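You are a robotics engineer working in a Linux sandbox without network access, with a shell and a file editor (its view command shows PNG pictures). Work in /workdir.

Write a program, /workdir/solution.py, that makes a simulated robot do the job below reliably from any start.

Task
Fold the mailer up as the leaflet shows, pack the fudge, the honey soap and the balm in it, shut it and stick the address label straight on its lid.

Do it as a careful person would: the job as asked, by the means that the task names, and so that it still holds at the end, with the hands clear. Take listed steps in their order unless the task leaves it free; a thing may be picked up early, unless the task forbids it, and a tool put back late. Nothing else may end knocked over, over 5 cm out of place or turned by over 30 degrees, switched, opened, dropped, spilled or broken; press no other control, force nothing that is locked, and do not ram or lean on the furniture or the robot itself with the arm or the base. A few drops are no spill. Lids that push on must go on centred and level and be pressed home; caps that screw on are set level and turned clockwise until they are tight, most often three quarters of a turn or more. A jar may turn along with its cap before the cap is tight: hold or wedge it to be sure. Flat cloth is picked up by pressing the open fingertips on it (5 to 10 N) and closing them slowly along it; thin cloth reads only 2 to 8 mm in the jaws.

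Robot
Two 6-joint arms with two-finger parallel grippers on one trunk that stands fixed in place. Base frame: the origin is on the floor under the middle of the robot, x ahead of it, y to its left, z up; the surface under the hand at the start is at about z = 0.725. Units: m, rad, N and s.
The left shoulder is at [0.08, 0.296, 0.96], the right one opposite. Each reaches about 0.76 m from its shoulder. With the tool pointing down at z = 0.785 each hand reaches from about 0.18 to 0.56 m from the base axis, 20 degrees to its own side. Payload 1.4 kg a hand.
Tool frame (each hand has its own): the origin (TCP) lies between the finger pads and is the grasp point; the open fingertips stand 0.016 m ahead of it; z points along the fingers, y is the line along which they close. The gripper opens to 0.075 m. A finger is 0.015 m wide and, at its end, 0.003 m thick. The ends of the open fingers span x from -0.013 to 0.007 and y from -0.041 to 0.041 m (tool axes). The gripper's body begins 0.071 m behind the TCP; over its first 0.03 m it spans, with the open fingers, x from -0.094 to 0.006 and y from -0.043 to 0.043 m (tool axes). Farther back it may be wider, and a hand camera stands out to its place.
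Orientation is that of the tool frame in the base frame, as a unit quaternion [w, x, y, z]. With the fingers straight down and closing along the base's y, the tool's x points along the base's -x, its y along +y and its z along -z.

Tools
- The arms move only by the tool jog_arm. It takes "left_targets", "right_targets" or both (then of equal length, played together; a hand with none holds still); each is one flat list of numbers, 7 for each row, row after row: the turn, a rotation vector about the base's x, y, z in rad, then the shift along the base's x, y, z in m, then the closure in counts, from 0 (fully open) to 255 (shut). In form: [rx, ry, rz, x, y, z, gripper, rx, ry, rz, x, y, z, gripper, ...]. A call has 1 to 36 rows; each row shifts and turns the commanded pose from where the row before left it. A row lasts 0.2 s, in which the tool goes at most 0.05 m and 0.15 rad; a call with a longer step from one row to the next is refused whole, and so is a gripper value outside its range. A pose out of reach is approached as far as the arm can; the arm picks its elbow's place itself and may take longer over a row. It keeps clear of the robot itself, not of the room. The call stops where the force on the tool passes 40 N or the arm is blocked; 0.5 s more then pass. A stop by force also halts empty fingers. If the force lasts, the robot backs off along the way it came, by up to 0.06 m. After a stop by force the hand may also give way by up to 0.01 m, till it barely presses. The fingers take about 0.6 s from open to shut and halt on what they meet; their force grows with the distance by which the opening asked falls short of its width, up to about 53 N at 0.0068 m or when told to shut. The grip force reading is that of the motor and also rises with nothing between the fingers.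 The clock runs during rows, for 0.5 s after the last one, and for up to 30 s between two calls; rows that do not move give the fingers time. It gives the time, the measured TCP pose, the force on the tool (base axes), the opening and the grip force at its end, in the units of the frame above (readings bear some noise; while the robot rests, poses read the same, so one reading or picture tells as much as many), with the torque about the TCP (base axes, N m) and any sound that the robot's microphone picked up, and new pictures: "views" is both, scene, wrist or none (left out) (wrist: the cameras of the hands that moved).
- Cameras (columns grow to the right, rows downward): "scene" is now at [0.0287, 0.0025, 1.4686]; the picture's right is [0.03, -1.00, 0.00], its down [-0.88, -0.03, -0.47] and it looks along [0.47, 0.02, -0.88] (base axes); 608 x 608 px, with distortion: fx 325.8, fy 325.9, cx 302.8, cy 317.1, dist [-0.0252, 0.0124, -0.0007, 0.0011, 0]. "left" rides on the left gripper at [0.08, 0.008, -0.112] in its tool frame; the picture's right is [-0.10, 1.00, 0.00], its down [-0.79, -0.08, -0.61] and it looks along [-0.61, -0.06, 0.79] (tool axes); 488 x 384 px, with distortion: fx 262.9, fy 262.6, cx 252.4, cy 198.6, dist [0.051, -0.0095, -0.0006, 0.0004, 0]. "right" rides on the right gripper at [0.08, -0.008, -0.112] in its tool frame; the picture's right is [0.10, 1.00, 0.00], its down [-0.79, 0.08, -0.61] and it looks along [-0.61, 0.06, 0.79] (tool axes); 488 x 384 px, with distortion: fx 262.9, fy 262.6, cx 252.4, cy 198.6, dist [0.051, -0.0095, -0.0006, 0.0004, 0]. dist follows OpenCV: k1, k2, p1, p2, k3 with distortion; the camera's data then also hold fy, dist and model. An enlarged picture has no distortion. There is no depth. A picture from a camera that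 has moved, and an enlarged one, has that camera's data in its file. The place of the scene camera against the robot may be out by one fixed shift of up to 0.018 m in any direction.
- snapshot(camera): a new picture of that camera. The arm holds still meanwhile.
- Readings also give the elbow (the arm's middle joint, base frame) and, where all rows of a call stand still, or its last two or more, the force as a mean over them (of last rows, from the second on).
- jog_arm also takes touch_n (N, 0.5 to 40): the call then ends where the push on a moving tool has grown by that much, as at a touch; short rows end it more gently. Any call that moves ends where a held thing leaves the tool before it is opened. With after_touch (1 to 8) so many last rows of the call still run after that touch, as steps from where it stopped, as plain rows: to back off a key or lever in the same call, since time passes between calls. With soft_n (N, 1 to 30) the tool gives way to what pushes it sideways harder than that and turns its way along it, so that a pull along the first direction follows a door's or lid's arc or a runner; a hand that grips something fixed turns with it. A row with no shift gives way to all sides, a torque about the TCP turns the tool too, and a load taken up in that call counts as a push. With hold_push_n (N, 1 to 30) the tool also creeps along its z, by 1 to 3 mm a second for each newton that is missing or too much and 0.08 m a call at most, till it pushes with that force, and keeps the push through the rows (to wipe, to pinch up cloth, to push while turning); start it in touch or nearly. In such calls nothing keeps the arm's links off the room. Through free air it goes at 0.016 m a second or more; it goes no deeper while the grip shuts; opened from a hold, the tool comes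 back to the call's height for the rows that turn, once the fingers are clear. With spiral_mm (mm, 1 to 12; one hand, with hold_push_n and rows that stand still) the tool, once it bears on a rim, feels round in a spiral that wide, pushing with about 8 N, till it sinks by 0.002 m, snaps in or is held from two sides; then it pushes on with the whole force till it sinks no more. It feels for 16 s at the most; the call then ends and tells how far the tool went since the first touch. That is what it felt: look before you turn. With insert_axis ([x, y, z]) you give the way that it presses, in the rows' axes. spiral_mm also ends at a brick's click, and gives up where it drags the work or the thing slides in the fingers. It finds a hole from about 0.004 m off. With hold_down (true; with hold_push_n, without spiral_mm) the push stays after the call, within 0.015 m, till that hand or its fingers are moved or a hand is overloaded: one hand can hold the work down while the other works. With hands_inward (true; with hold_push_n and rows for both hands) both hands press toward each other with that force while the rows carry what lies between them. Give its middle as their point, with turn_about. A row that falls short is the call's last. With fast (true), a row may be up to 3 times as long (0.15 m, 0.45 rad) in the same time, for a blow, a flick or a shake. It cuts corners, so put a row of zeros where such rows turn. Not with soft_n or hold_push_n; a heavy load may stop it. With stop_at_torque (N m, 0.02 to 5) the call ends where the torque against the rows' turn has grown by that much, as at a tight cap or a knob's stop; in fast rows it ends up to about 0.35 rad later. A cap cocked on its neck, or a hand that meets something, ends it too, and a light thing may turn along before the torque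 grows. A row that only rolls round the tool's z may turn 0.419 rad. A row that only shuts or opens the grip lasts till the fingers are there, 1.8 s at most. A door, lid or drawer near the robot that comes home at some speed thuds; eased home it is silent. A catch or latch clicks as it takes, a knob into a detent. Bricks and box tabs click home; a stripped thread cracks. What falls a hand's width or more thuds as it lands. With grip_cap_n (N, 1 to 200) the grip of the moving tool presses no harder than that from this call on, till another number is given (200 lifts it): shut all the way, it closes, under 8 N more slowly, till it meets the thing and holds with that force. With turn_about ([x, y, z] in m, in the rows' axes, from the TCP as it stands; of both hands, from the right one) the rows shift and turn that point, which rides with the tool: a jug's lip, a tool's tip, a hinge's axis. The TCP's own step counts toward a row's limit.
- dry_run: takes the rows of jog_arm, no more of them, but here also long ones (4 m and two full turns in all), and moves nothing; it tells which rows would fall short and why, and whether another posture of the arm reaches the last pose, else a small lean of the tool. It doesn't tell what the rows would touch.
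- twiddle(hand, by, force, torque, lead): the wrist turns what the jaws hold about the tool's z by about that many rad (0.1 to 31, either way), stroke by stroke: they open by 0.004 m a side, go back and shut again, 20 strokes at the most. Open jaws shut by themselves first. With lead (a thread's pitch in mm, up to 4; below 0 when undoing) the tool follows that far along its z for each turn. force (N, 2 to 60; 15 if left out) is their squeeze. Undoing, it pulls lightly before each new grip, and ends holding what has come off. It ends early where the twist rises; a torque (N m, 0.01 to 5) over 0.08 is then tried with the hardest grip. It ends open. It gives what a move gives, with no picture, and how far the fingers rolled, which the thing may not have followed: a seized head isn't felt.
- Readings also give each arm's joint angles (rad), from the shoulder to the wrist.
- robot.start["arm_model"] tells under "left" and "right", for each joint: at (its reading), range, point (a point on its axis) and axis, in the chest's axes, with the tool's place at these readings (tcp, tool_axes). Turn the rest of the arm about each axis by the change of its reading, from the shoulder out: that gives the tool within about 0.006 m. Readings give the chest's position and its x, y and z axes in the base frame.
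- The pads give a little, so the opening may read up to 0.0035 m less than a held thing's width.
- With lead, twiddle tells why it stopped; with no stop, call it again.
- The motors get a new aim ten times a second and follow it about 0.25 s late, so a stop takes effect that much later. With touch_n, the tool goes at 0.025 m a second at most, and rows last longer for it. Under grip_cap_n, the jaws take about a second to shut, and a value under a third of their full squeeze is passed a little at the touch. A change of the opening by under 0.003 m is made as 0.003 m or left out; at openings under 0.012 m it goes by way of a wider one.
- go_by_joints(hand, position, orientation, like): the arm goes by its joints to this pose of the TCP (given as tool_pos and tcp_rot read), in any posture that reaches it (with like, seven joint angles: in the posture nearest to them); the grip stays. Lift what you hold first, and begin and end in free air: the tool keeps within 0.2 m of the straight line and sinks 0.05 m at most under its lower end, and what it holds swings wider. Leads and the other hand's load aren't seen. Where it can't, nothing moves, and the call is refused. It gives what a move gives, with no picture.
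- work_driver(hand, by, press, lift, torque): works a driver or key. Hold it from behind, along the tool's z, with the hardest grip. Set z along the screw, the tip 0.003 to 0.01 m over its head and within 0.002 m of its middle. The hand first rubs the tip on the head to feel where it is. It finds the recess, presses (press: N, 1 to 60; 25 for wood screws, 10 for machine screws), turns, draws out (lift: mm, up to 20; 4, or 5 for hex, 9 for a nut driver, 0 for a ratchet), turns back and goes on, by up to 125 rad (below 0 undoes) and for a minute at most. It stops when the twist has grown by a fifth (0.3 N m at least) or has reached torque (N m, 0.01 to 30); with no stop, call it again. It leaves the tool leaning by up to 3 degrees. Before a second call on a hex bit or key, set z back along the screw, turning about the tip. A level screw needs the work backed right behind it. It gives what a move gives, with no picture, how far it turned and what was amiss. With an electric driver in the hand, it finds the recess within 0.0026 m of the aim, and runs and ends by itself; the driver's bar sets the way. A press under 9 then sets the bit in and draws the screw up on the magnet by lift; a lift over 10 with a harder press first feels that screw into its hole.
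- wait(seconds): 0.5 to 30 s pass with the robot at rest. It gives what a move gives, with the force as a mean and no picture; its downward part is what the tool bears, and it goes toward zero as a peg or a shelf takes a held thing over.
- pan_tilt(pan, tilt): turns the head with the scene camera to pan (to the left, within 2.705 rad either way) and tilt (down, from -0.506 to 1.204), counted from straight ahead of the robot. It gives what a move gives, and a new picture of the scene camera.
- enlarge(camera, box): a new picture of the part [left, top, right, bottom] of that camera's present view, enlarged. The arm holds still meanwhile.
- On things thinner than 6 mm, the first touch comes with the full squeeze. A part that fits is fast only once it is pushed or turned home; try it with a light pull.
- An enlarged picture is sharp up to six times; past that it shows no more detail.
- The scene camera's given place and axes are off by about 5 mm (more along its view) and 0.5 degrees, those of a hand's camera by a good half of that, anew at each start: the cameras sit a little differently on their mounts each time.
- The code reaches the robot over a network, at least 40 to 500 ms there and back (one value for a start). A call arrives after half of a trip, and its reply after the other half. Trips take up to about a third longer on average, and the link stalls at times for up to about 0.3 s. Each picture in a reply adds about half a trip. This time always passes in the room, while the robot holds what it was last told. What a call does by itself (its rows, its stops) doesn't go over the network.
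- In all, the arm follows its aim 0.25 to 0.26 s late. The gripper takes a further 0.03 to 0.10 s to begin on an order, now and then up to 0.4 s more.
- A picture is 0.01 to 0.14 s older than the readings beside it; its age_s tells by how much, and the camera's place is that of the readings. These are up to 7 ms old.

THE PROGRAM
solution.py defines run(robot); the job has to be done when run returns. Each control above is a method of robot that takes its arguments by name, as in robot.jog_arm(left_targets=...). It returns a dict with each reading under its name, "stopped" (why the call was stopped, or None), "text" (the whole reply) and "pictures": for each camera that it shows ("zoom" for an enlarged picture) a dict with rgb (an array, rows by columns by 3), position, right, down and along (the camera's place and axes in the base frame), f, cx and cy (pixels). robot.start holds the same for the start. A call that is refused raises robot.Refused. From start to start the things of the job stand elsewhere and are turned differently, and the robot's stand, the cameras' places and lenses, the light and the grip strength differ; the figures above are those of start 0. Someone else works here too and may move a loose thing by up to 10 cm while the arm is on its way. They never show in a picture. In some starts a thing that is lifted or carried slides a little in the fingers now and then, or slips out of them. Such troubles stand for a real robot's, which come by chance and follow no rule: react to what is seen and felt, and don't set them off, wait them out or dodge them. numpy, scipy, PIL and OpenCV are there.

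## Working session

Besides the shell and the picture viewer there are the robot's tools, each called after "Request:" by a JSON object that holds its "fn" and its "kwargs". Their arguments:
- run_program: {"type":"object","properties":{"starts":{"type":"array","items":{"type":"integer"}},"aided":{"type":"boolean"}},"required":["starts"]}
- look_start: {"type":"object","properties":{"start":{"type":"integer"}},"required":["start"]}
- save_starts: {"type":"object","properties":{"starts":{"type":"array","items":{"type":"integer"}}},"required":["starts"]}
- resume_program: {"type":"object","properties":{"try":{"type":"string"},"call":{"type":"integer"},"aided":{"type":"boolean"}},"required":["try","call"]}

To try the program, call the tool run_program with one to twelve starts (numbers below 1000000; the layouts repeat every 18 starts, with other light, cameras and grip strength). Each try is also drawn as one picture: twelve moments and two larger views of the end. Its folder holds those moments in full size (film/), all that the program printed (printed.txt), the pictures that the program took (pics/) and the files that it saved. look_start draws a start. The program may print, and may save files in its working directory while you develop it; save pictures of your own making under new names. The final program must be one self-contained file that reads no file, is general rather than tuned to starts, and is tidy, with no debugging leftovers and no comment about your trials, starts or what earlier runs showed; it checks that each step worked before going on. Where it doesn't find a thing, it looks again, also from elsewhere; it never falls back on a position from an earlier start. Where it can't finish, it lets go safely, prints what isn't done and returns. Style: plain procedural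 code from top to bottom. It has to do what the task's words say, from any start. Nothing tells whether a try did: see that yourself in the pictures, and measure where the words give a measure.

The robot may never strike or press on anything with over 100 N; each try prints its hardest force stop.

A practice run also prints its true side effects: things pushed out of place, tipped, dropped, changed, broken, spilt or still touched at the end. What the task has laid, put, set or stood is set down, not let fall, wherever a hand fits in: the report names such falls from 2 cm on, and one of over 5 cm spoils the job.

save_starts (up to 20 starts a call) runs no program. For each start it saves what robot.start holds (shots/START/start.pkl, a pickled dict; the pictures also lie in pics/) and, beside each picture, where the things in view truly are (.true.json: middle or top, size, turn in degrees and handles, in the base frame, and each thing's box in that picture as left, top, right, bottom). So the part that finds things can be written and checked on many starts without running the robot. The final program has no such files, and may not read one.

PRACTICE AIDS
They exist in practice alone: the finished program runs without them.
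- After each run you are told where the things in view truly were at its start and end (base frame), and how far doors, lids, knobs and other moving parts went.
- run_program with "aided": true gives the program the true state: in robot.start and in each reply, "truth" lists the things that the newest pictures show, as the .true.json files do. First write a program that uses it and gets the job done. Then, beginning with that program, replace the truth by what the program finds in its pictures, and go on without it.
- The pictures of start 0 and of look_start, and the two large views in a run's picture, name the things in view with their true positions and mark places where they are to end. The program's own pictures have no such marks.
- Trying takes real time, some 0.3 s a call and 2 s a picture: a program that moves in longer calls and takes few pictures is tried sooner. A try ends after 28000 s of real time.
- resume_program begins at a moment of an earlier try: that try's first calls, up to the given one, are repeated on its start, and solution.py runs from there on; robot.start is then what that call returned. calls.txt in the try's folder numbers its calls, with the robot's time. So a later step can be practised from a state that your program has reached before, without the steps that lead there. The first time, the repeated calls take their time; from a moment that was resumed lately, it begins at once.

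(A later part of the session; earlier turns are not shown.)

```bash
cd /workdir; grep "MARK shut" -B3 -A100 runs/160_start123/log.txt | cut -c1-200
```

```text
   look 0.0 False
  SEEN  [422.3  -2.2] 7.9 lw=101 l=95 rw=99
T 710  box[409, -7, 726],-80,0
cpu 29.9 MARK shut call 710 t 1435.2
   found label [ 304.8 -309. ] 31 0.98
   detour right (0, 0, 60) (0, 1) 10 8
   hover label 0.79 [-4.4  0.   5.6] 0.6 (30, 1) 45 40
     in hand [-6.6 29.7 15.1] q [-45.3  39.2 123.   47.2  46.9 -10.9] lag 2.3
   LAB 717 around [-0.8  0.8  0.5] 55.0 (array([-160.4, -287.5,   75.5]), 23, 0, [0.799, 0.801])
   LAB 719 bent [ 0.  -1.1 -2.3] 55.0 (array([-158.2, -286.9,   83.5]), 23, 0, [0.8, 0.816])
     in hand [-14.9  25.7  44.2] q [-43.8  35.  123.1  50.4  45.4  -8.9] lag 4.2
   LAB 721 shut [-0.6  2.6  1. ] 0.0 (array([-138.8, -269. ,   75.5]), 30, 0, [0.8, 0.801])
     in hand [-38.8 -24.5  88.5] q [-43.8  23.3 119.5  65.6  45.5  -8.8] lag 1.2
   LAB 723 lifted [ 0.8  0.2 -1.9] 0.0 (array([-138.8, -269. ,   75.5]), 30, 0, [0.8, 0.801])
   look 0.0 False
   detour right (0, -70, 120) (0, 1) 25 20
Could not stick the label on: the hand holds no label.
T 728  box[409, -7, 726],-80,0 B=91 F=89 Li=92 Lw=96 Lo=90 Lt=88 L=91 Ri=88 Ro=90 Rt=91 T=88
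   look 0.0 False
  SEEN stock [422.4  -2.2] 7.9 lw=101 l=98 rw=99
T 734  box[409, -7, 726],-80,0
   on lid 0.0 [0. 0.] 0.0
   found label [ 323.  -287.3] 38 0.9
   detour right (0, -70, 0) (0.5,) 19 16
   hover label 0.73 [-5.4 -0.3  6.1] 0.6 (30, 1) 40 40
     in hand [-9.7 26.5 16.4] q [-38.3  43.3 117.8  50.7  42.8 -15.2] lag 2.9
   LAB 742 around [-0.3 -1.3 -1.6] 48.5 (array([-138.8, -269. ,   75.5]), 30, 0, [0.8, 0.801])
   LAB 744 bent [ -3.4  -4.1 -10.1] 49.1 (array([-134.1, -270.8,   76.5]), 33, 1, [0.8, 0.802])
     in hand [-20.1  17.1  26.4] q [-37.5  40.1 117.8  53.3  42.9 -13.8] lag 2.9
   LAB 746 shut [0.3 0.5 1.6] 0.0 (array([-130.6, -268.4,   75.5]), 33, 0, [0.8, 0.801])
     in hand [-42.6 -40.2  66.5] q [-37.2  28.1 115.5  67.1  42.4 -13.5] lag 2.2
   LAB 748 lifted [ 0.6 -0.8 -2.3] 0.0 (array([-130.6, -268.4,   75.5]), 33, 0, [0.8, 0.801])
   look 0.0 False
   detour right (0, -70, 120) (0, 1) 25 22
Could not stick the label on: the hand holds no label.
T 753  box[409, -7, 726],-80,0 B=91 F=89 Li=92 Lw=96 Lo=90 Lt=88 L=91 Ri=88 Ro=90 Rt=91 T=88
   look 0.0 False
  SEEN stock [422.4  -2.2] 7.9 lw=101 l=100 rw=99
T 759  box[409, -7, 726],-80,0
   on lid 0.0 [0. 0.] 60.0
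  place [448.   16.9   9. ] 1.6 staying inf 103 [(0, ['best_place', 'rehearse', 'label_steps', 'label_way'], 40, 37)]
  drag {'left': (0, 70, -75, 30), 'right': (0, 70, -75, 30)} True 0.0 0.0
   look 0.0 False
  SEEN  [444.8  13.5] 7.3 lw=101 l=99 rw=99
T 773  box[431, 9, 726],-81,0 Lt=88
   found label [ 331.5 -285.1] 41 0.91
   detour right (0, 0, 60) (0.5,) 23 22
   hover label 0.72 [-6.  -0.5  6.3] 0.0 (30, 1) 40 35
     in hand [-10.9  27.3  16.2] q [-35.9  45.4 113.5  53.7  43.1 -16.4] lag 2.1
   LAB 780 around [ 1.6 -2.6 -2.1] 48.7 (array([-150.1, -283. ,   75.5]), 34, 0, [0.8, 0.801])
   LAB 782 bent [-3.1 -4.9 -8.2] 49.3 (array([-145.3, -284.8,   75.5]), 38, 0, [0.8, 0.801])
     in hand [-22.7  17.7  24.8] q [-35.   42.4 113.6  56.2  43.2 -15.2] lag 3.4
   LAB 784 shut [-1.6  1.8  1.6] 0.0 (array([-141.9, -282.3,   75.5]), 38, 0, [0.8, 0.801])
     in hand [-44.7 -38.9  65.4] q [-34.9  31.  111.3  69.5  42.8 -15. ] lag 3.3
   LAB 786 lifted [ 0.7  0.2 -1.8] 0.0 (array([-141.9, -282.3,   75.5]), 38, 0, [0.8, 0.801])
   look 0.0 False
   detour right (0, -70, 120) (0, 1) 25 22
Could not stick the label on: the hand holds no label.
T 791  box[431, 9, 726],-81,0 B=91 F=89 Li=92 Lw=96 Lo=90 Lt=88 L=89 Ri=88 Rw=95 Ro=90 Rt=91 T=90
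   look 0.0 False
  SEEN stock [444.8  13.5] 7.3 lw=101 l=98 rw=99
T 797  box[431, 9, 726],-81,0 Lt=88
   on lid 0.0 [0. 0.] 60.0
   found label [ 340.1 -283.9] 45 0.92
   hover label 0.72 [-6.4  0.5  6.3] 0.0 (30, 1) 35 35
     in hand [-9.8 24.7 18.9] q [-34.8  50.4 106.8  60.2  40.5 -24. ] lag 2.0
   LAB 805 around [-2.4  2.2  1.1] 43.0 (array([-141.9, -282.3,   75.5]), 38, 0, [0.8, 0.801])
   LAB 807 bent [-1.7 -5.9 -8.2] 43.7 (array([-137.1, -284. ,   75.5]), 41, 0, [0.8, 0.801])
     in hand [-19.2  21.4  25.6] q [-34.4  47.2 107.6  61.2  41.2 -21.8] lag 4.3
   LAB 809 shut [-1.9 -6.6  1.5] 9.9 (array([-132.7, -281.7,   79.5]), 42, 3, [0.801, 0.806])
     in hand [-22.1   1.   38.7] q [-33.8  36.9 106.5  67.7  42.5 -22.1] lag 28.6
   LAB 811 lifted [  2.8   2.9 -17.5] 3.4 (array([-129.7, -288.3,  106.5]), 46, 34, [0.807, 0.855])
   look 0.0 False
   detour right (0, -70, 120) (0, 1) 22 22
   slide 0.26 [-1.7 13.7  0. ] 5.0
     in hand [ 19.2 -78.8 -67.6] q [ 28.5  27.1 143.2 -56.2  72.1 105.9] lag 34.4
   LAB 816 above [-4.5  7.6  4.5] 3.2 (array([-110.6,  -27.1,  112.5]), -5, 52, [0.798, 0.877])
   [stop] 819 stopped in row 24 (right hand): the held thing left the tool; the commanded pose is now the measured one
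   slide 0.16 [ -6.5 -11.9   0. ] 18.0
   LAB 822 flat [-1.3 -0.6  1.6] 0.0 (array([-61.5, -28.2,  72.5]), 0, 90, [0.752, 0.843])
T 822  box[528, 116, 726],-63,0 B=90 F=91 Li=92 Lo=90 Lt=87 L=88 Ri=89 Rw=94 Ro=90 Rt=90 T=92
   [stop] 825 stopped in row 4 (left hand): the force on the tool passed its limit at 45 N (the readings are from after the stop); the commanded pose is now the mea
Could not stick the label on: stopped in row 4 (left hand): the force on the tool passed its limit at 45 N (the readings are from after the stop); the commanded pose is now the measured one.
T 826  box[528, 116, 726],-63,0 B=90 F=91 Lfe=90 Lw=96 Lt=87 L=88 Ri=89 Rw=94 Ro=90 Rt=90 T=92
   look 0.3386 False
   look 0.0305 True
  SEEN stock [545.8 117.4] 24.9 lw=101 l=-16
T 840  box[528, 116, 726],-63,0 Lfe=90 Li=92 Lw=96 Lo=90 Lt=87
   on lid 0.19 [  1.4 -17.6] -90.0
   found label [ 581.1 -164.5] 2 0.05
   hover label 0.25 [-7.6 -2.1 -0.9] 1.5 (-15, -1) 15 25
   found label [ 583.5 -163. ] 1 0.07
   hover label 0.24 [-11.7   0.2   0.8] 0.9 (-15, -1) 15 25
Could not stick the label on: the label was not found.
T 889  box[528, 116, 726],-63,0 Lfe=90 Li=92 Lw=96 Lo=90 Lt=87
   look 0.0309 False
  SEEN stock [545.7 117.4] 24.8 lw=101 l=-16
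T 895  box[528, 116, 726],-63,0 Lfe=90 Li=92 Lw=96 Lo=90 Lt=87
   on lid 0.16 [ 1.6 -7. ] 89.4
   found label [ 578.9 -165.1] 2 0.03
   detour right (0, 0, 60) (0.5,) 26 22
   hover label 0.09 [ 4.6  1.7 -0.8] 7.5 (-15, -1) 15 25
   found label [ 580.3 -164.7] 1 0.1
   hover label 0.04 [ 0.1 -0.4  1. ] 3.6 (-15, -1) 15 25
```

```bash
cd /workdir && wc -l src/*.py && cat src/90_label.py | cut -c1-200
```

```text
   132 src/10_base.py
   181 src/20_arm.py
    70 src/30_cam.py
    41 src/35_model.py
   113 src/40_blank.py
   143 src/45_track.py
    96 src/46_things.py
   226 src/48_route.py
    82 src/50_start.py
   220 src/60_handling.py
   393 src/70_fold.py
   237 src/78_pack.py
    65 src/80_shut.py
   153 src/90_label.py
   232 src/95_job.py
  2384 total


# ---------------------------------------------------------------- the label

LABEL_WAYS = [(swing, flip) for flip, swings in ((-1, (-30, -15, 0, -45, 15)), (1, (30, 45, 15, 60, 0))) for swing in swings]


def label_spot():
    return S["box"] @ shift(0, -18, HEIGHT)


def pinching(label, way, tilt, bent, width=0.0):
    """The fingers, opened by width, with the lower one under the label's free end; they are tilted by one angle, the end is bent up by another."""
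    swing, flip = way
    end = apply(turn(Y, bent, (-16, 0, 0)), (-42.5, 0, 0))
    return label @ shift(end) @ turn(Y, tilt) @ shift(12, 0, width / 2) @ turn(Z, swing) @ turn(X, 90 * flip) @ hand((0, 0, 0), 0, 90)


def lowest_tilt(label, way, obstacles, least, margin=4):
    """The flattest that the hand can lie at a label, and come and go, clear of the obstacles; infinite where it cannot."""
    def free(T):
        q = posture("right", T)
        return q is not None and ease("right", q) > margin and room("right", q, 20.0, obstacles) > 15

    for tilt in range(least, 61, 5):
        if all(free(up(rise, shift(-back * label[:3, 0]) @ pinching(label, way, tilt, 0))) for back, rise in ((0, 0), (30, 0), (35, 60), (0, 75))):
            return tilt
    return np.inf


def tilt_on_lid(way):
    """A rehearsal leaves more to spare, as the mailer will not come to lie just where it is planned."""
    return lowest_tilt(label_spot(), way, cKDTree(S["things"]["feeder"]), 25, 4 if S["robot"] else 11)


def label_way():
    """The way to hold the label that lets the hand lie flattest at the feeder and over the lid, and its tilt at the feeder."""
    mailer = cKDTree(mailer_points(S["box"], S["angles"]))
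    tilts = {way: lowest_tilt(up(75, S["seen"]["label"]), way, mailer, 15) for way in LABEL_WAYS}
    costs = {way: np.hypot(tilt, tilt_on_lid(way)) for way, tilt in tilts.items() if tilt < np.inf}
    expect(min(costs.values(), default=np.inf) < np.inf, "the label is out of reach")
    way = min(costs, key=costs.get)
    if not S["robot"]:
        cramp(90 - costs[way], 40)
    return way, tilts[way]


def take_label():
    """Bends up the end that stands out from the feeder, pinches it and peels the label off."""
    before = None
    for _ in range(4):
        label, (way, tilt) = up(75, find("label")), label_way()
        width = min(70.0, (18 + 30 * np.sin(np.radians(tilt))) / np.cos(np.radians(tilt)))
        travel({"right": up(50, shift(-28 * label[:3, 0]) @ pinching(label, way, tilt, 0))}, width)
        view = snapshot("right")
        quality, seen = fit_thing(view, "label", S["seen"]["label"], (2, 1, 0.4))
        print("   hover label", round(quality, 2), (inv(label) @ up(75, seen))[:3, 3], round(gap(label, seen)[1], 1), way, tilt, tilt_on_lid(way)); cv2.imwrite("label_hover.png", view["rgb"][..., ::-1
        if (quality > 0.45 and max(gap(label, up(75, seen))) < 10) or (quality > 0.15 and before is not None and max(gap(label, before)) < 2):
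            break
        before = label
        park("right")
    else:
        raise Failed("the label is not where it was seen")
    G = pinching(label, way, tilt, 0)
    go("right", shift(-28 * label[:3, 0]) @ G, G, speed=60, settle=1)
    lead("right", G, settle=1)
    lab("around")  #D
    bending = [pinching(label, way, tilt, bent, width) for bent in np.linspace(0, tilt, 4)]
    go("right", up(-8, bending[0]), *bending, speed=40)
    lab("bent")  #D
    S["way"] = way
    go("right", (pinching(label, way, tilt, tilt), 0.0), speed=20, settle=3, grip_cap_n=200)
    lab("shut")  #D
    go("right", *[up(rise, pinching(label, way, tilt, tilt)) for rise in (55, 75)], speed=40, settle=1)
    lab("lifted")  #D


def slide_in_hand(T, name, hinge=None):
    """How far the held label, which should be at T, has slid aside and turned in the fingers, going by the named part of it."""
    if not S["robot"]:
        return np.eye(4)
    view, part = close_up(block(T, 85, 60, 0), 8), shift((85 - THINGS[name][1]) / 2, 0, -75)
    behind = np.float32((view["yellow"] > 0.2) | (colour(view, "teal") > 0.5))
    expect(sample(behind, project(view, block(T, 60, 50, 0))).mean() < 0.8, "the hand holds no label")
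    quality, seen = fit_thing(view, name, T @ part, (4, 2, 1, 0.4), hinge)
    slide = inv(T) @ seen @ inv(part)
    aside, angle = slide[1, 3], heading(slide)
    print("   slide", round(quality, 2), slide[:3, 3], round(angle, 1))  #D
    return shift(0, aside, 0) @ turn(Z, angle) if quality > 0.4 and max(abs(aside), abs(angle)) < 25 else np.eye(4)


def lay_label(way):
    """Lays the label on the lid, far end first, and anew if it lies askew. The left hand pins it while the right one lets go."""
    def sloping(slope, height):
        return spot @ shift(42.5, 0, height) @ turn(Y, slope) @ shift(-42.5, 0, 0)

    def holding(slope, height):
        return sloping(slope, height) @ turn(Y, tilt - slope, (-16, 0, 0)) @ grip

    spot, tilt, grip = label_spot(), tilt_on_lid(way), pinching(np.eye(4), way, 0, 0)
    expect(tilt < np.inf, "the lid is out of reach")
    droop = tilt + 7
    S["right"]["load"] = [(*apply(inv(grip) @ turn(Y, 7, (-16, 0, 0)), (u, v, 0)), 13) for u in (-10, 12, 34) for v in (-22, 0, 22)]
    travel({"right": holding(droop, 35)})
    S["right"]["load"], S["way"] = [], None
    lead("right", holding(droop, 10), settle=1)
    slide = slide_in_hand(sloping(droop, 10), "label", hinge=(-30, 0, 75))
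    lab("above")  #D
    for again in range(3):
        if again:
            go("right", *[holding(s, 0) for s in np.linspace(1, droop, 5)], holding(droop, 10), speed=25)
            locate_mailer(lid=3)
            spot = label_spot()
        grip = inv(slide) @ grip
        for height in (10, 6):
            lead("right", holding(droop, height), settle=1)
        go("right", *[holding(s, 0) for s in np.linspace(droop, 1, 5)], speed=25, settle=1)
        slide = slide_in_hand(spot, "label's far end")
        lab("flat"); truth()  #D
        if abs(slide[1, 3]) < 8 and abs(heading(slide)) < 3.5:
            break
    hold("left", spot @ hand((24, 3, 0), -75, 32, -18), 8)
    lab("pinned")  #D
    go("right", 8.0, settle=2)
    go("right", shift(-25 * spot[:3, 0]) @ aim("right"), speed=20, settle=1)
    ease_off("left", rise=20)
    park("left")
    go("right", up(60, shift(-10 * spot[:3, 0]) @ aim("right")))
    park("right")
    lab("left")  #D


def press_label(spot):
    """Dabs the label on all over with both fingertips."""
    for u, v in ((12, 0), (-12, 0), (-12, 20), (12, 20), (12, -20), (-12, -20)):
        dab = spot @ hand((u, v, 0), -90, 15)
        if gap(aim("left"), dab)[0] > 60:
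            travel({"left": up(40, dab)})
        go("left", (up(14, dab), 42.0), up(4, dab), settle=1)
        bear_down("left", dab, 10)
        go("left", up(2, tip("left")), up(14, tip("left")), speed=60)
    go("left", up(60, aim("left")))
    park("left")
    lab("pressed")  #D


def label_on_lid():
    """The label's pose where it is seen on the lid; None where it is not."""
    spot = label_spot()
    quality, T = fit_thing(close_up(corners("lid", S["box"], S["angles"]), 16), "label", up(-75, spot))
    T = up(75, T @ turn(Z, wrap(heading(inv(spot) @ T), 180) - heading(inv(spot) @ T)))
    print("   on lid", round(quality, 2), (inv(spot) @ T)[:2, 3], round(heading(inv(spot) @ T), 1))  #D
    return T if quality > 0.45 and gap(spot, T)[0] < 70 else None
```

```bash
cd /workdir && cat src/80_shut.py src/95_job.py | cut -c1-200
```

```text
# ---------------------------------------------------------------- shutting

def hold_by_rim(side):
    """Holds the mailer down by the top of a side wall, clear of the lid's way."""
    spot = from_side(side, (-10, SIGN[side] * 89.5, 67), -8, 52)
    travel({side: up(60, spot)}, 0.0)
    go(side, up(6, spot), settle=1)
    for height in (6, -4):
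        lead(side, up(height, spot), speed=30, settle=1)
    st("touch", side)  #D
    bear_down(side, spot, 14)
    st("rim", side)  #D
    expect_on_rim(side)


def expect_on_rim(side):
    expect(not S["robot"] or tip(side)[2, 3] > TABLE + HEIGHT - 8, f"the {side} hand has slipped off the mailer's rim")


def shut_lid(side):
    """One finger draws the lid forward; the other bends the tuck flap in, so that it goes down behind the front wall."""
    def outside(name, lid, tuck, r):
        return on_lid(name, (228.6 + r, SIGN[side] * 8, 0), back=90, lid=lid, tuck=tuck)

    def drawing(lid, lean, width=OPEN):
        along = vec(-np.sin(np.radians(lean)), 0, np.cos(np.radians(lean)))
        p = outside("lid", lid, 0, -19) if lid > lean else outside("lid", lid, 0, 2) - 21 * along
        return across(p, lean, side, 18) @ shift(0, -SIGN[side] * width / 2, 0), width

    def squeezing(lid, tuck):
        du, _, dw = outside("lid", lid, tuck, -19) - outside("tuck", lid, tuck, 28)
        return drawing(lid, np.degrees(np.arctan2(dw, du)), float(np.hypot(du, dw)))

    def gently(T, width):
        lead(side, T, width, settle=1)
        st(width, side)  #D
        expect(not S["robot"] or force(side)[2] < 13, "the lid has jammed")

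    start = S["angles"]["lid"]
    behind = drawing(start - 7, 15)[0]
    travel({side: behind @ shift(0, 0, -80)}, OPEN)
    go(side, behind, speed=100, settle=1)
    st("behind", side)  #D
    for state in ((0, 15), (15, 10), (28, 5), (40, 0), (48, -6), (50, -8, 52.0)):
        if state[0] > min(start, 45):
            gently(*drawing(*state))
            expect_on_rim(OTHER[side])
    for state in ((50, 78), (51, 92)):
        gently(*squeezing(*state))
    ease_off(OTHER[side])
    for state in ((52, 106), (54, 120), (62, 120), (71, 114)):
        gently(*squeezing(*state))
    for state in ((73, 22, 35.0), (76, 14, 40.0), (83, 8, 42.0), (90, 5, 42.0)):
        gently(*drawing(*state))
    lead(side, *drawing(92, 5, 42.0), settle=1)
    pause(8)
    st("held", side)  #D
    ease_off(side)
    S["angles"].update(back=90.0, lid=90.0, tuck=90.0)
    park(*SIDES)
    look_at_mailer({"lid": 60.0}, {"lid": 20.0}, {"lid": -15.0}, lid=10)
    show(); truth()  #D
    expect(S["angles"]["lid"] > 83, "the lid is not shut")


# ---------------------------------------------------------------- the job

def back_wall_steps():
    if S["angles"].get("back", 0) < 25:
        if S["angles"].get("left wing", 0) < 28:
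            bend_wing()
        lift_lid()
    else:
        hold_floor()
    raise_back_wall()


def fold_ears(side):
    for wall in ("front", "back"):
        if S["angles"].get(f"{side} {wall} ear", 0.0) < 70:
            fold_ear(side, wall)


def right_ear_steps():
    take_handle("left")
    fold_ears("right")
    park("right")
    leave_handle("left")


def left_side_steps():
    if "left inner" not in S["firm"]:
        take_handle("right")
        fold_ears("left")
        straighten_back_wall("left")
        fold_side("left")


def right_side_steps():
    if "right inner" not in S["firm"]:
        take_side_wall("left", 8)
        fold_side("right")
    S["firm"] |= {"front", "back"}
    S["angles"].update(front=90.0, back=90.0)


def tray_steps():
    raise_front_wall()
    right_ear_steps()
    left_side_steps()
    right_side_steps()


def slant_steps():
    take_side_wall("left", 30)
    lean_lid("right")
    leave_handle("left")


def tuck_steps():
    take_side_wall("left", 30)
    fold_tuck("right")
    leave_handle("left")


def wing_steps(side):
    take_side_wall(OTHER[side], 30)
    fold_wing(side)
    leave_handle(OTHER[side])


def lid_steps():
    hold_by_rim("left")
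    shut_lid("right")


def label_steps():
    lay_label(label_way()[0])
    press_label(label_spot())


def without_goods():
    return {name: points for name, points in S["things"].items() if name not in GOODS}


def arrange(steps, usual, most=600):
    """Takes the mailer to a good place for these steps, and the goods out of their way. Tells whether a place less cramped than most was found."""
    goal = best_place(steps, vec(*usual), things=without_goods())
    strain, busy = rehearse(steps, box=goal, things=without_goods())
    if strain > most:
        return False
    if not S["robot"]:
        S["box"] = goal
        mind(goal)
        return True
    way = np.vstack([mailer_points(blend(S["box"], goal, s), S["angles"]) for s in (0.25, 0.5, 0.75)])
    S["busy"] = np.vstack([np.c_[way, np.full(len(way), 10.0)], *busy])
    loose = sorted(set(GOODS) - S["inside"], key=lambda name: -S["seen"][name][1, 3])
    view = snapshot("scene") if loose else None
    for name in loose:
        if name not in S["things"] or (fit_thing(view, name, S["seen"][name], (2,))[0] < 0.4 and spot_thing(view, name) is not None):
            find(name)
    for name in loose:
        if min(out_of_the_way(S["things"][name])) < 12:
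            set_aside(name)
    if goal is not S["box"]:
        move_mailer(goal)
    return True


def arranged(steps, *usual):
    arrange(steps, usual)
    steps()


def get_ready():
    """Clears the room that the folding will take, drags the flat blank to where it begins, and looks at it anew if that is far off."""
    start = S["box"]
    S["later"] = np.vstack(rehearse(lambda: [step() for _, step in TRAY], things=without_goods(),
                                    angles={"back": 86.0, "lid": -28.0, "left wing": 28.0})[1])
    arrange(back_wall_steps, (315, -14, 3))
    if gap(start, S["box"])[0] > 60:
        for side in SIDES:
            calibrate(side, VIEWS[1::2])


def get_ready_to_pack():
    S["later"] = np.zeros((0, 4))
    if S["angles"]["lid"] > -19:
        arranged(slant_steps, 392, 12, 0)
    arrange(over_tray, (392, 15, 0))


def pack(name):
    if S["tries"]:
        get_ready_to_pack()
    if name not in S["inside"]:
        put_in(name)
    put_right(name)


def fold_wing_of(side):
    arranged(lambda: wing_steps(side), *{"right": (356, 42, 0), "left": (368, -18, 0)}[side])


def shut():
    """Shuts the lid in a place where the label can be laid on it. A wing that has sprung open is folded anew first."""
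    for side in SIDES:
        if S["angles"][f"{side} wing"] < 88 and S["angles"]["lid"] < 15:
            fold_wing_of(side)
    if not arrange(lambda: (lid_steps(), label_steps()), (368, -18, 0), most=40):
        arrange(lid_steps, (368, -18, 0))
    lid_steps()


def stick_label():
    spot = label_on_lid() if S["tries"] else None
    if spot is None:
        if not S["way"] or opening("right") > 2:
            if rehearse(label_steps, box=S["box"])[0] > 40:
                arrange(label_steps, (410, 0, 5))
            take_label()
        locate_mailer(lid=3)
        lay_label(S["way"])
    press_label(label_spot() if spot is None else spot)
    locate_mailer(lid=3)
    spot = label_on_lid()
    expect(spot is not None, "the label is not on the lid")
    expect(S["angles"]["lid"] > 83, "the lid has opened")
    far, angle = gap(spot, label_spot())
    if far > 15 or angle > 6:
        print(f"The label sits {far:.0f} mm and {angle:.0f} degrees off its place.")


TRAY = [
    ("place the mailer for folding", lambda: arrange(tray_steps, (385, 11, 0), most=70)),
    ("raise the front wall", lambda: arranged(raise_front_wall, 385, 11, 0)),
    ("fold the right ears in", lambda: arranged(right_ear_steps, 385, 11, 0)),
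    ("fold the left ears and side wall", lambda: arranged(left_side_steps, 395, 11, 0)),
    ("fold the right side wall", lambda: arranged(right_side_steps, 400, 11, 0)),
]
JOB = [
    ("measure the left arm", lambda: calibrate("left", VIEWS)),
    ("measure the right arm", lambda: calibrate("right", VIEWS)),
    ("make room", get_ready),
    ("raise the back wall", lambda: arranged(back_wall_steps, 315, -14, 3)),
    *TRAY,
    ("place the mailer for packing", get_ready_to_pack),
    ("pack the fudge", lambda: pack("fudge")),
    ("pack the honey soap", lambda: pack("soap")),
    ("pack the balm", lambda: pack("balm")),
    ("fold the tuck flap", lambda: arranged(tuck_steps, 392, 12, 0)),
    ("fold the right wing", lambda: fold_wing_of("right")),
    ("fold the left wing", lambda: fold_wing_of("left")),
    ("shut the lid", shut),
    ("stick the label on", stick_label),
]


def take_stock():
    """Finds the mailer again after a step has failed, with any of its loose panels perhaps otherwise than thought."""
    loose = [name for name in ("back", "lid", "front", "tuck", "left wing", "right wing", "left outer", "right outer") if name not in S["firm"]]
    walls = [side_wall(side, *angles) for side in SIDES if f"{side} inner" not in S["firm"] for angles in ((52, 46, 50), (0.1, 0.1, 0.1))]
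    lids = [{"lid": float(angle)} for angle in range(-40, 31, 10) if angle]
    locate_mailer(*[{name: angle} for name in loose for angle in (0.1, 40.0, 80.0)], *walls, *lids)


def attempt(what, step):
    """Does a step; where it fails, lets go, takes stock and tries again."""
    for S["tries"] in range(6):
        try:
            if S["tries"]:
                retreat()
                take_stock()
                show("stock"); truth()  #D
            return step()
        except Exception as why:
            print(f"Could not {what}: {why}.")
            if not isinstance(why, (Failed, S["robot"].Refused)): say("CRASH", traceback.format_exc()[-600:])  #D
            say("FAILED", what, str(why)[:100]); truth(look=True); photo("failed_" + SHORTS[what] + str(S["tries"]))  #D
    raise Failed(what)


def run(robot):
    undone = list(JOB)
    try:
        begin(robot)
        while undone:
            attempt(*undone[0])
            del undone[0]
        print("The mailer is folded, packed, shut and labelled.")
    except Exception as why:
            retreat()
        print(f"Gave up ({why}). Not done: " + ", ".join(what for what, _ in undone) + ".")
```

```bash
cd /workdir && cat src/20_arm.py src/60_handling.py | cut -c1-200
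```

```text
# ---------------------------------------------------------------- arms

def read_arm(start, side):
    """Kinematic model of an arm. Its tool point is the middle of the fingertips."""
    m = start["arm_model"][side]
    chest = 1e3 * np.array(start["chest position"])
    tcp = pose(squared_up(np.array(m["tool_axes"]).T), 1e3 * np.array(m["tcp"]) + chest)
    arm = {"at": np.array(m["at"])[JOINTS], "range": np.array(m["range"])[JOINTS],
           "point": 1e3 * np.array(m["point"])[JOINTS] + chest, "axis": unit(np.array(m["axis"])[JOINTS]),
           "tip": tcp @ shift(0, 0, TIP), "error": np.zeros(18), "views": [], "width": OPEN, "lost": False, "load": []}
    arm["eye"] = inv(arm["tip"]) @ given_camera(start["pictures"][side])
    arm["aim"] = np.array(start[side + "_joint angles"])[JOINTS]
    arm["sent"] = read_tcp(start, side)
    return arm


def read_tcp(reply, side):
    w, *v = reply[side + "_tcp_rot"]
    n = np.linalg.norm(v)
    return pose(rodrigues(np.array(v) / n * 2 * np.arctan2(n, w)), 1e3 * np.array(reply[side + "_tool_pos"]))


def chain(arm, q):
    """Fingertip pose, joint points and joint axes of the nominal arm."""
    R, t, points, axes = np.eye(3), np.zeros(3), [], []
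    for point, axis, angle in zip(arm["point"], arm["axis"], q - arm["at"]):
        points.append(R @ point + t)
        axes.append(R @ axis)
        R = R @ rodrigues(axis * angle)
        t = points[-1] - R @ point
    return pose(R, t) @ arm["tip"], np.array(points), np.array(axes)


def mount(arm, error):
    return shift(arm["point"][0]) @ twist(error[6:12]) @ shift(-arm["point"][0])


def true_tip(arm, q, error=None):
    error = arm["error"] if error is None else error
    return mount(arm, error) @ chain(arm, q + error[:6])[0]


def true_eye(arm, q, error=None):
    error = arm["error"] if error is None else error
    return true_tip(arm, q, error) @ arm["eye"] @ twist(error[12:])


def solve(arm, T, q=None):
    """Joint readings that truly bring the fingertips to T, and how far (mm) they fall short."""
    offset = arm["error"][:6]
    goal = inv(mount(arm, arm["error"])) @ T
    q = np.array(arm["aim"] if q is None else q)
    low, high = arm["range"].T + [[0.02], [-0.02]]
    for _ in range(40):
        now, points, axes = chain(arm, q + offset)
        e = np.r_[goal[:3, 3] - now[:3, 3], 150 * rotvec(goal[:3, :3] @ now[:3, :3].T)]
        if np.linalg.norm(e) < 0.02:
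            break
        J = np.vstack([np.cross(axes, now[:3, 3] - points).T, 150 * axes.T])
        step = J.T @ np.linalg.solve(J @ J.T + 25 * np.eye(6), e)
        q = np.clip(q + step * min(1, 0.4 / np.abs(step).max()), low, high)
    return q, np.linalg.norm(e)


def joints(side):
    return np.array(S["reply"][side + "_joint angles"])[JOINTS] if S["robot"] else S[side]["aim"]


def tip(side):
    """Where the fingertips truly are."""
    return true_tip(S[side], joints(side))


def aim(side):
    """Where the fingertips were last told to be."""
    return true_tip(S[side], S[side]["aim"])


def lag(side):
    return gap(tip(side), aim(side))[0]


def opening(side):
    return 1e3 * S["reply"][side + "_gripper_width"]


def force(side):
    return np.array(S["reply"][side + "_contact_force"])


def posture(side, T):
    """Joint readings for a pose, in the arm's usual posture; None where it is out of reach."""
    q, short = solve(S[side], T, S[side]["at"])
    return q if short < 0.5 else None


def place_and_width(item, place, width):
    """A path's items are poses (reached in a straight line), joint readings, openings, or pairs of a place and an opening."""
    return item if isinstance(item, tuple) else (place, item) if np.isscalar(item) else (item, width)


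def waypoints(side, path, speed):
    """Cuts a path into rows of joint readings and opening, beginning with the present ones."""
    arm = S[side]
    T, width, q = aim(side), arm["width"], arm["aim"]
    rows = [np.r_[q, width]]
    for item in path:
        place, goal_width = place_and_width(item, T, width)
        by_joints, start = place.ndim == 1, q
        goal = true_tip(arm, place) if by_joints else place
        far, angle = gap(T, goal)
        if by_joints:
            passed = [true_tip(arm, start + s * (place - start)) for s in np.linspace(0, 1, 9)]
            far, angle = 8 * np.max([gap(A, B) for A, B in zip(passed, passed[1:])], 0)
        count = max(1, int(np.ceil(max(far / (0.2 * speed), angle / min(8.0, 0.2 * speed), abs(goal_width - width) / 25) - 1e-3)))
        for s in np.arange(1, count + 1) / count:
            q, short = (start + s * (place - start), 0) if by_joints else solve(arm, blend(T, goal, s), q)
            expect(short < 8, f"the {side} hand cannot reach {np.round(goal[:3, 3])}")
            rows.append(np.r_[q, width + (goal_width - width) * s])
        T, width = goal, goal_width
    return np.array(rows)


def targets(side, rows):
    """The robot's relative rows for these joint readings and openings."""
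    arm, flat = S[side], []
    for row in rows:
        T = chain(arm, row[:6])[0] @ shift(0, 0, -TIP)
        w, d = rotvec(T[:3, :3] @ arm["sent"][:3, :3].T), (T[:3, 3] - arm["sent"][:3, 3]) / 1e3
        w, d = w * min(1, 0.149 / (np.linalg.norm(w) + 1e-9)), d * min(1, 0.0498 / (np.linalg.norm(d) + 1e-9))
        arm["sent"] = pose(rodrigues(w) @ arm["sent"][:3, :3], arm["sent"][:3, 3] + 1e3 * d)
        arm["aim"], arm["width"] = row[:6], row[6]
        flat += [*map(float, w), *map(float, d), float(np.clip(255 * (1 - row[6] / OPEN), 0, 255))]
    return flat


def jog(**arguments):
    """Sends rows to the robot. A call that the controller breaks off counts as stopped, and later ones are kept short."""
    try:
        return S["robot"].jog_arm(**arguments)
    except S["robot"].Refused as why:
        S["rows"] = 12
        return {**S["robot"].wait(seconds=0.5), "stopped": str(why)}


def move(paths, speed=150.0, settle=0, **options):
    """Plays a path for one hand or both ({side: path}); the shorter one is stretched to end with the other.

    A call that is cut short leaves the robot's command where the hand is. Where that came only from easing a pinch, the rest is played on.
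    """
    if not S["robot"]:
        return mime(paths)
    plans = {side: waypoints(side, paths.get(side, ()), speed) for side in SIDES}
    count = max(len(rows) for rows in plans.values()) - 1
    shares = np.r_[np.arange(1, count + 1) / count, np.ones(settle)]
    plans = {side: np.stack([np.interp(shares, np.linspace(0, 1, len(rows)), column) for column in rows.T], 1) for side, rows in plans.items()}
    moving, first, stops = list(paths), 0, 0
    while (left := len(shares) - first) > 0:
        size = int(np.ceil(left / np.ceil(left / S["rows"])))
        reply = S["reply"] = jog(**options, **{side + "_targets": targets(side, plans[side][first:first + size]) for side in moving})
        S["clicks"] += reply["text"].count("click")
        if reply["stopped"]:
            row = re.search(r"row (\d+)", reply["stopped"])
            moving, size, stops = SIDES, int(row[1]) - 1 if row else size - 1, stops + 1
        if reply["stopped"] or any("out of reach" in key for key in reply):
            for side in moving:
                S[side].update(aim=joints(side), sent=chain(S[side], joints(side))[0] @ shift(0, 0, -TIP), lost=True)
        if reply["stopped"]:
            expect("left the tool" in reply["stopped"] and stops < 3 and not S["left"]["load"], reply["stopped"])
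        first += size


def go(side, *path, **options):
    move({side: path}, **options)


def pause(seconds):
    if S["robot"]:
        S["reply"] = S["robot"].wait(seconds=seconds)


# ---------------------------------------------------------------- ways of handling card

FINGERS = np.array([(x, y * np.interp(h, (0, 15, 28, 42, 58), (3, 5, 8, 13, 19)), -h) for h in range(0, 60, 2) for y in (-1, 1)
                    for x in np.linspace(7, -4 - 0.97 * h, 8)])


def on(name, angle, point):
    """Where a point given on the flat blank lies in the mailer's frame, when its panel is folded by this angle."""
    return apply(panel_pose(name, {**S["angles"], name: angle}), point)


def from_side(side, p, behind, above, spin=0.0):
    """The hand reaching in to p from its own side, its wrist swung by these angles towards the lid and upwards."""
    sign = SIGN[side]
    return S["box"] @ hand(p, -sign * behind, 0, -sign * (90 - above)) @ turn(Z, sign * spin)


def touching(name, angle, point, T):
    """The shut hand, turned as T, with its tips at a point of a folded panel and backed off till it only touches the outside."""
    panel = S["box"] @ panel_pose(name, {**S["angles"], name: angle})
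    T = pose(T, apply(panel, (*point, CARD / 2)))
    p = apply(inv(panel) @ T, FINGERS)
    outline = PANELS[name][3].astype(np.float32)
    over = np.array([cv2.pointPolygonTest(outline, (float(u), float(v)), False) >= 0 for u, v, _ in p])
    return shift(-panel[:3, 2] * np.max(p[over, 2])) @ T


def reached(side, T):
    q, short = solve(S[side], T, joints(side))
    expect(short < 8, f"the {side} hand cannot reach {np.round(T[:3, 3])}")
    return q


def expect_grip(side, width, slack, what):
    if S["robot"]:
        expect(abs(opening(side) - width) < slack, f"the {side} hand does not hold the {what} (it is {opening(side):.1f} mm open)")


def lead(side, T, width=None, steady=False, **options):
    """Goes to a pose against a load, ahead of it by as much as the soft joints are now behind.

    With steady, the other hand, which holds the mailer, makes up for what it has given way.
    """
    other = OTHER[side]
    paths = {side: [(reached(side, T) + S[side]["aim"] - joints(side), S[side]["width"] if width is None else width)]}
    if steady:
        paths[other] = [S[other]["aim"] + S["steady"]["joints"] - joints(other)]
    move(paths, **{"speed": 80, **options})


def relax(side, *path):
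    """Takes the load off both hands after a steadied push."""
    move({side: path, OTHER[side]: [S["steady"]["aim"]] * len(path)}, speed=60)


def loaded(side, T, push, point=(0, 0, 0)):
    """Joint aims that make the soft arm rest at T while a point of the hand pushes with this force (N)."""
    q = reached(side, T)
    now, points, axes = chain(S[side], q)
    return q + np.cross(axes, (apply(now, point) - points) / 1e3) @ push / STIFFNESS


def bear_down(side, spot, load, aside=0.0):
    """From a place without load just above a spot, presses down on it with about this force, and with another aside."""
    if not S["robot"]:
        return go(side, spot)
    free = force(side)[2]
    sink = load / 12 if load < 20 else 0.0
    go(side, loaded(side, up(-sink, spot), aside - 0.8 * load * Z), speed=40, settle=2)
    if load > 20: print("   bear", load, round(force(side)[2] - free, 1))  #D
    for _ in range(4):
        missing = load - (force(side)[2] - free)
        if abs(missing) < 1.5 + 0.1 * load:
            break
        go(side, up(-np.clip(missing / 4, -2, 3), aim(side)), speed=20, settle=2)


def hold(side, spot, load, aside=0.0):
    """Presses the shut fingers on a spot of the mailer, which follows them as far as they slide."""
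    travel({side: up(80, spot)}, 0.0)
    go(side, up(6, spot), settle=1)
    bear_down(side, spot, load, aside)
    S["box"] = shift((tip(side) - spot)[:3, 3] * (1, 1, 0)) @ S["box"]


def ease_off(*sides, rise=60):
    """Lets the arms' springs relax and lifts the hands."""
    move({side: [up(2, tip(side)), up(10, tip(side))] for side in sides}, speed=50)
    move({side: [up(rise, aim(side))] for side in sides}, speed=200)


def is_shut():
    return S["angles"].get("lid", 0.0) > 70


def drag(goal, spots):
    """Slides the mailer over the table under the fingertips, set down at these spots (u, v, yaw and pitch of a left hand)."""
    w = HEIGHT if is_shut() else CARD
    spots = {side: S["box"] @ hand((u, SIGN[side] * v, w), SIGN[side] * yaw, pitch) for side, (u, v, yaw, pitch) in spots.items()}
    travel({side: up(90, spot) for side, spot in spots.items()}, 0.0)
    move({side: [up(6, spot)] for side, spot in spots.items()}, settle=1)
    for side, spot in spots.items():
        bear_down(side, spot, 9)
    ends = {side: goal @ inv(S["box"]) @ tip(side) for side in spots}
    for _ in range(3 if S["robot"] else 1):
        move({side: [shift((end - tip(side))[:3, 3] * (1, 1, 0)) @ aim(side)] for side, end in ends.items()}, speed=60, settle=1)
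    ease_off(*spots)
    S["box"] = blend(S["box"], goal, 0.85)


def bring(goal):
    """Drags the mailer to a place, round whatever stands in its way."""
    def sweep(via):
        for A, B in ((S["box"], via), (via, goal)):
            for s in (0.2, 0.4, 0.6, 0.8):
                mind(blend(A, B, s))

    if is_shut():
        choices = list(itertools.product((0,), (70, 55), (-75, -90, -45), (30, 40, 20)))
    elif "front" in S["angles"]:
        choices = list(itertools.product((-5,), (175, 155, 200), (-90, -75), (14, 30)))
    elif S["angles"]:
        choices = list(itertools.product((-5,), (125, 175, 70), (-90, -75), (14, 0, 30)))
    else:
        choices = list(itertools.product((30, -30), (125, 175, 70), (0, -45, -90, 45), (14, 0, 30)))
    for _ in range(6):
        far, angle = gap(S["box"], goal)
        if far < 8 and angle < 3:
            return
        vias = [goal] + [via for via in (pose(goal, S["box"][:3, 3]), pose(S["box"], goal[:3, 3])) if angle > 8 and far > 20]
        via, spots = min(vias, key=lambda via: rehearse(lambda: sweep(via))[0] + 10 * (via is not goal)), {}
        for side in SIDES:
            spots[side] = least_cramped(choices, lambda spot: drag(via, {**spots, side: spot}))
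        print("  drag", spots, via is goal, rehearse(lambda: sweep(via))[0], rehearse(lambda: drag(via, spots))[0])  #D
        drag(via, spots)
        park(*SIDES)
        locate_mailer()
        show(); truth()  #D
    expect(gap(S["box"], goal)[0] < 15, "the mailer did not slide where it should")


def take_handle(side):
    """Pinches the raised front wall, stands it upright and holds the mailer down by it."""
    def grip(angle):
        return S["box"] @ turn(Y, angle - 90, (-56.5, 0, CARD / 2)) @ hand((-56.5, SIGN[side] * 38, 27), -SIGN[side] * 90, 33)

    G = grip(S["angles"]["front"])
    travel({side: up(40, G @ shift(0, 0, -45))}, 36.0)
    go(side, G @ shift(0, 0, -45), G, speed=100, settle=1)
    go(side, 0.0, settle=3, grip_cap_n=200)
    expect_grip(side, 4, 3, "front wall")
    go(side, grip(90), speed=40, settle=1)
    S["angles"]["front"] = 90.0
    bear_down(side, grip(90), 10)
    look_at_mailer()
    S["handle"] = inv(S["box"]) @ tip(side)
    st("handle", side); show()  #D


def pinch_side_wall(side, pitch):
    G = S["box"] @ hand((-33, SIGN[side] * 88.5, 42) if pitch > 20 else (-22, SIGN[side] * 88.5, 34), 0, pitch)
    travel({side: up(100, G)}, 34.0)
    go(side, G, speed=100, settle=1)
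    go(side, 0.0, settle=3, grip_cap_n=25)
    expect_grip(side, 9.5, 3.5, "side wall")
    return G


def take_side_wall(side, pitch):
    """Holds the mailer down by a finished side wall."""
    bear_down(side, pinch_side_wall(side, pitch), 12)
    look_at_mailer()
    S["handle"] = inv(S["box"]) @ tip(side)
    S["steady"] = {"joints": joints(side), "aim": S[side]["aim"]}
    st("wall", side); show()  #D


def leave_handle(side):
    go(side, tip(side), speed=40)
    go(side, 28.0, settle=1, grip_cap_n=200)
    go(side, aim(side) @ shift(0, 0, -70), speed=150)
    park(side)
    look_at_mailer()


def carry_tray(side, pitch, goal):
    G = pinch_side_wall(side, pitch)
    end = goal @ inv(S["box"]) @ G
    go(side, up(8, G), up(8, end), end, speed=80, settle=1)
    S["box"] = goal
    leave_handle(side)


def move_mailer(goal):
    """Carries the mailer by a finished side wall, or drags it if it has none or is shut."""
    ways = [(side, pitch) for side in SIDES if f"{side} inner" in S["firm"] for pitch in (30, 22 if "tuck" in S["firm"] else 8)]
    if not ways or is_shut():
        return bring(goal)
    for _ in range(2):
        if max(gap(S["box"], goal)) > 5:
            carry_tray(*least_cramped(ways, lambda way: carry_tray(*way, goal)), goal)
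            show(); truth()  #D


def retreat():
    """Lets go gently and takes both hands away. A good that is still held goes back where it came from."""
    if S["left"]["load"] and opening("left") > 40:
        go("left", pose(tip("left"), (*tip("left")[:2, 3], TABLE + 110)))
        travel({"left": up(40, S["picked"])})
        go("left", S["picked"], speed=60, settle=1)
    S["left"]["load"], S["right"]["load"] = [], []
    away = [side for side in SIDES if gap(tip(side), park_pose(side))[0] > 30]
    for side in away:
        go(side, tip(side), speed=40)
        go(side, min(OPEN, opening(side) + 18) if opening(side) > 1 else S[side]["width"], grip_cap_n=200, settle=1)
        q = solve(S[side], aim(side) @ shift(0, 0, -35))[0]
        go(side, q, solve(S[side], up(60, true_tip(S[side], q)), q)[0], speed=80)
    park(*SIDES)
```

```bash
cd /workdir && ls -d */ | head -30; ls tries 2>/dev/null | tail -15; ls dev
```

```text
dev/
pics/
runs/
shots/
src/
start0/
a.py
build.py
cal1.pkl
cal1.py
cal2.py
cal3.py
devtools.py
e.sh
e1.py
e2.py
ed.py
g.sh
genposes.py
geo1.py
h.sh
k.sh
keep_ears.py
keep_front.py
kin.py
lab.sh
layouts.py
lib0.py
m.py
o1.py
o2.py
o20.py
o21.py
o22.py
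o23.py
o24.py
o25.py
o26.py
o27.py
o28.py
o29.py
o3.py
o30.py
o31.py
o32.py
o33.py
o34.py
o35.py
o36.py
o37.py
o38.py
o39.py
o4.py
o40.py
o41.py
o42.py
o43.py
o44.py
o45.py
o46.py
o47.py
o48.py
o49.py
o5.py
o50.py
o51.py
o52.py
o53.py
o54.py
o6.py
o7.py
o8.py
o9.py
off.py
old_60_fold.py
p.sh
poses.py
probe_rows.pkl
q.sh
r.py
rect.py
rim.py
s1.py
s2.py
s3.py
tabs.py
tb.py
vis0.py
x.py
x0.py
x1.py
x10.py
x11.py
x11b.py
x11c.py
x11d.py
x11e.py
x11f.py
x12.py
x13.py
x2.py
x3.py
x4.py
x40.py
x5.py
x6.py
x7.py
x8.py
x9.py
y1.py
y2.py
y3.py
y4.py
y5.py
y6.py
z1.py
```

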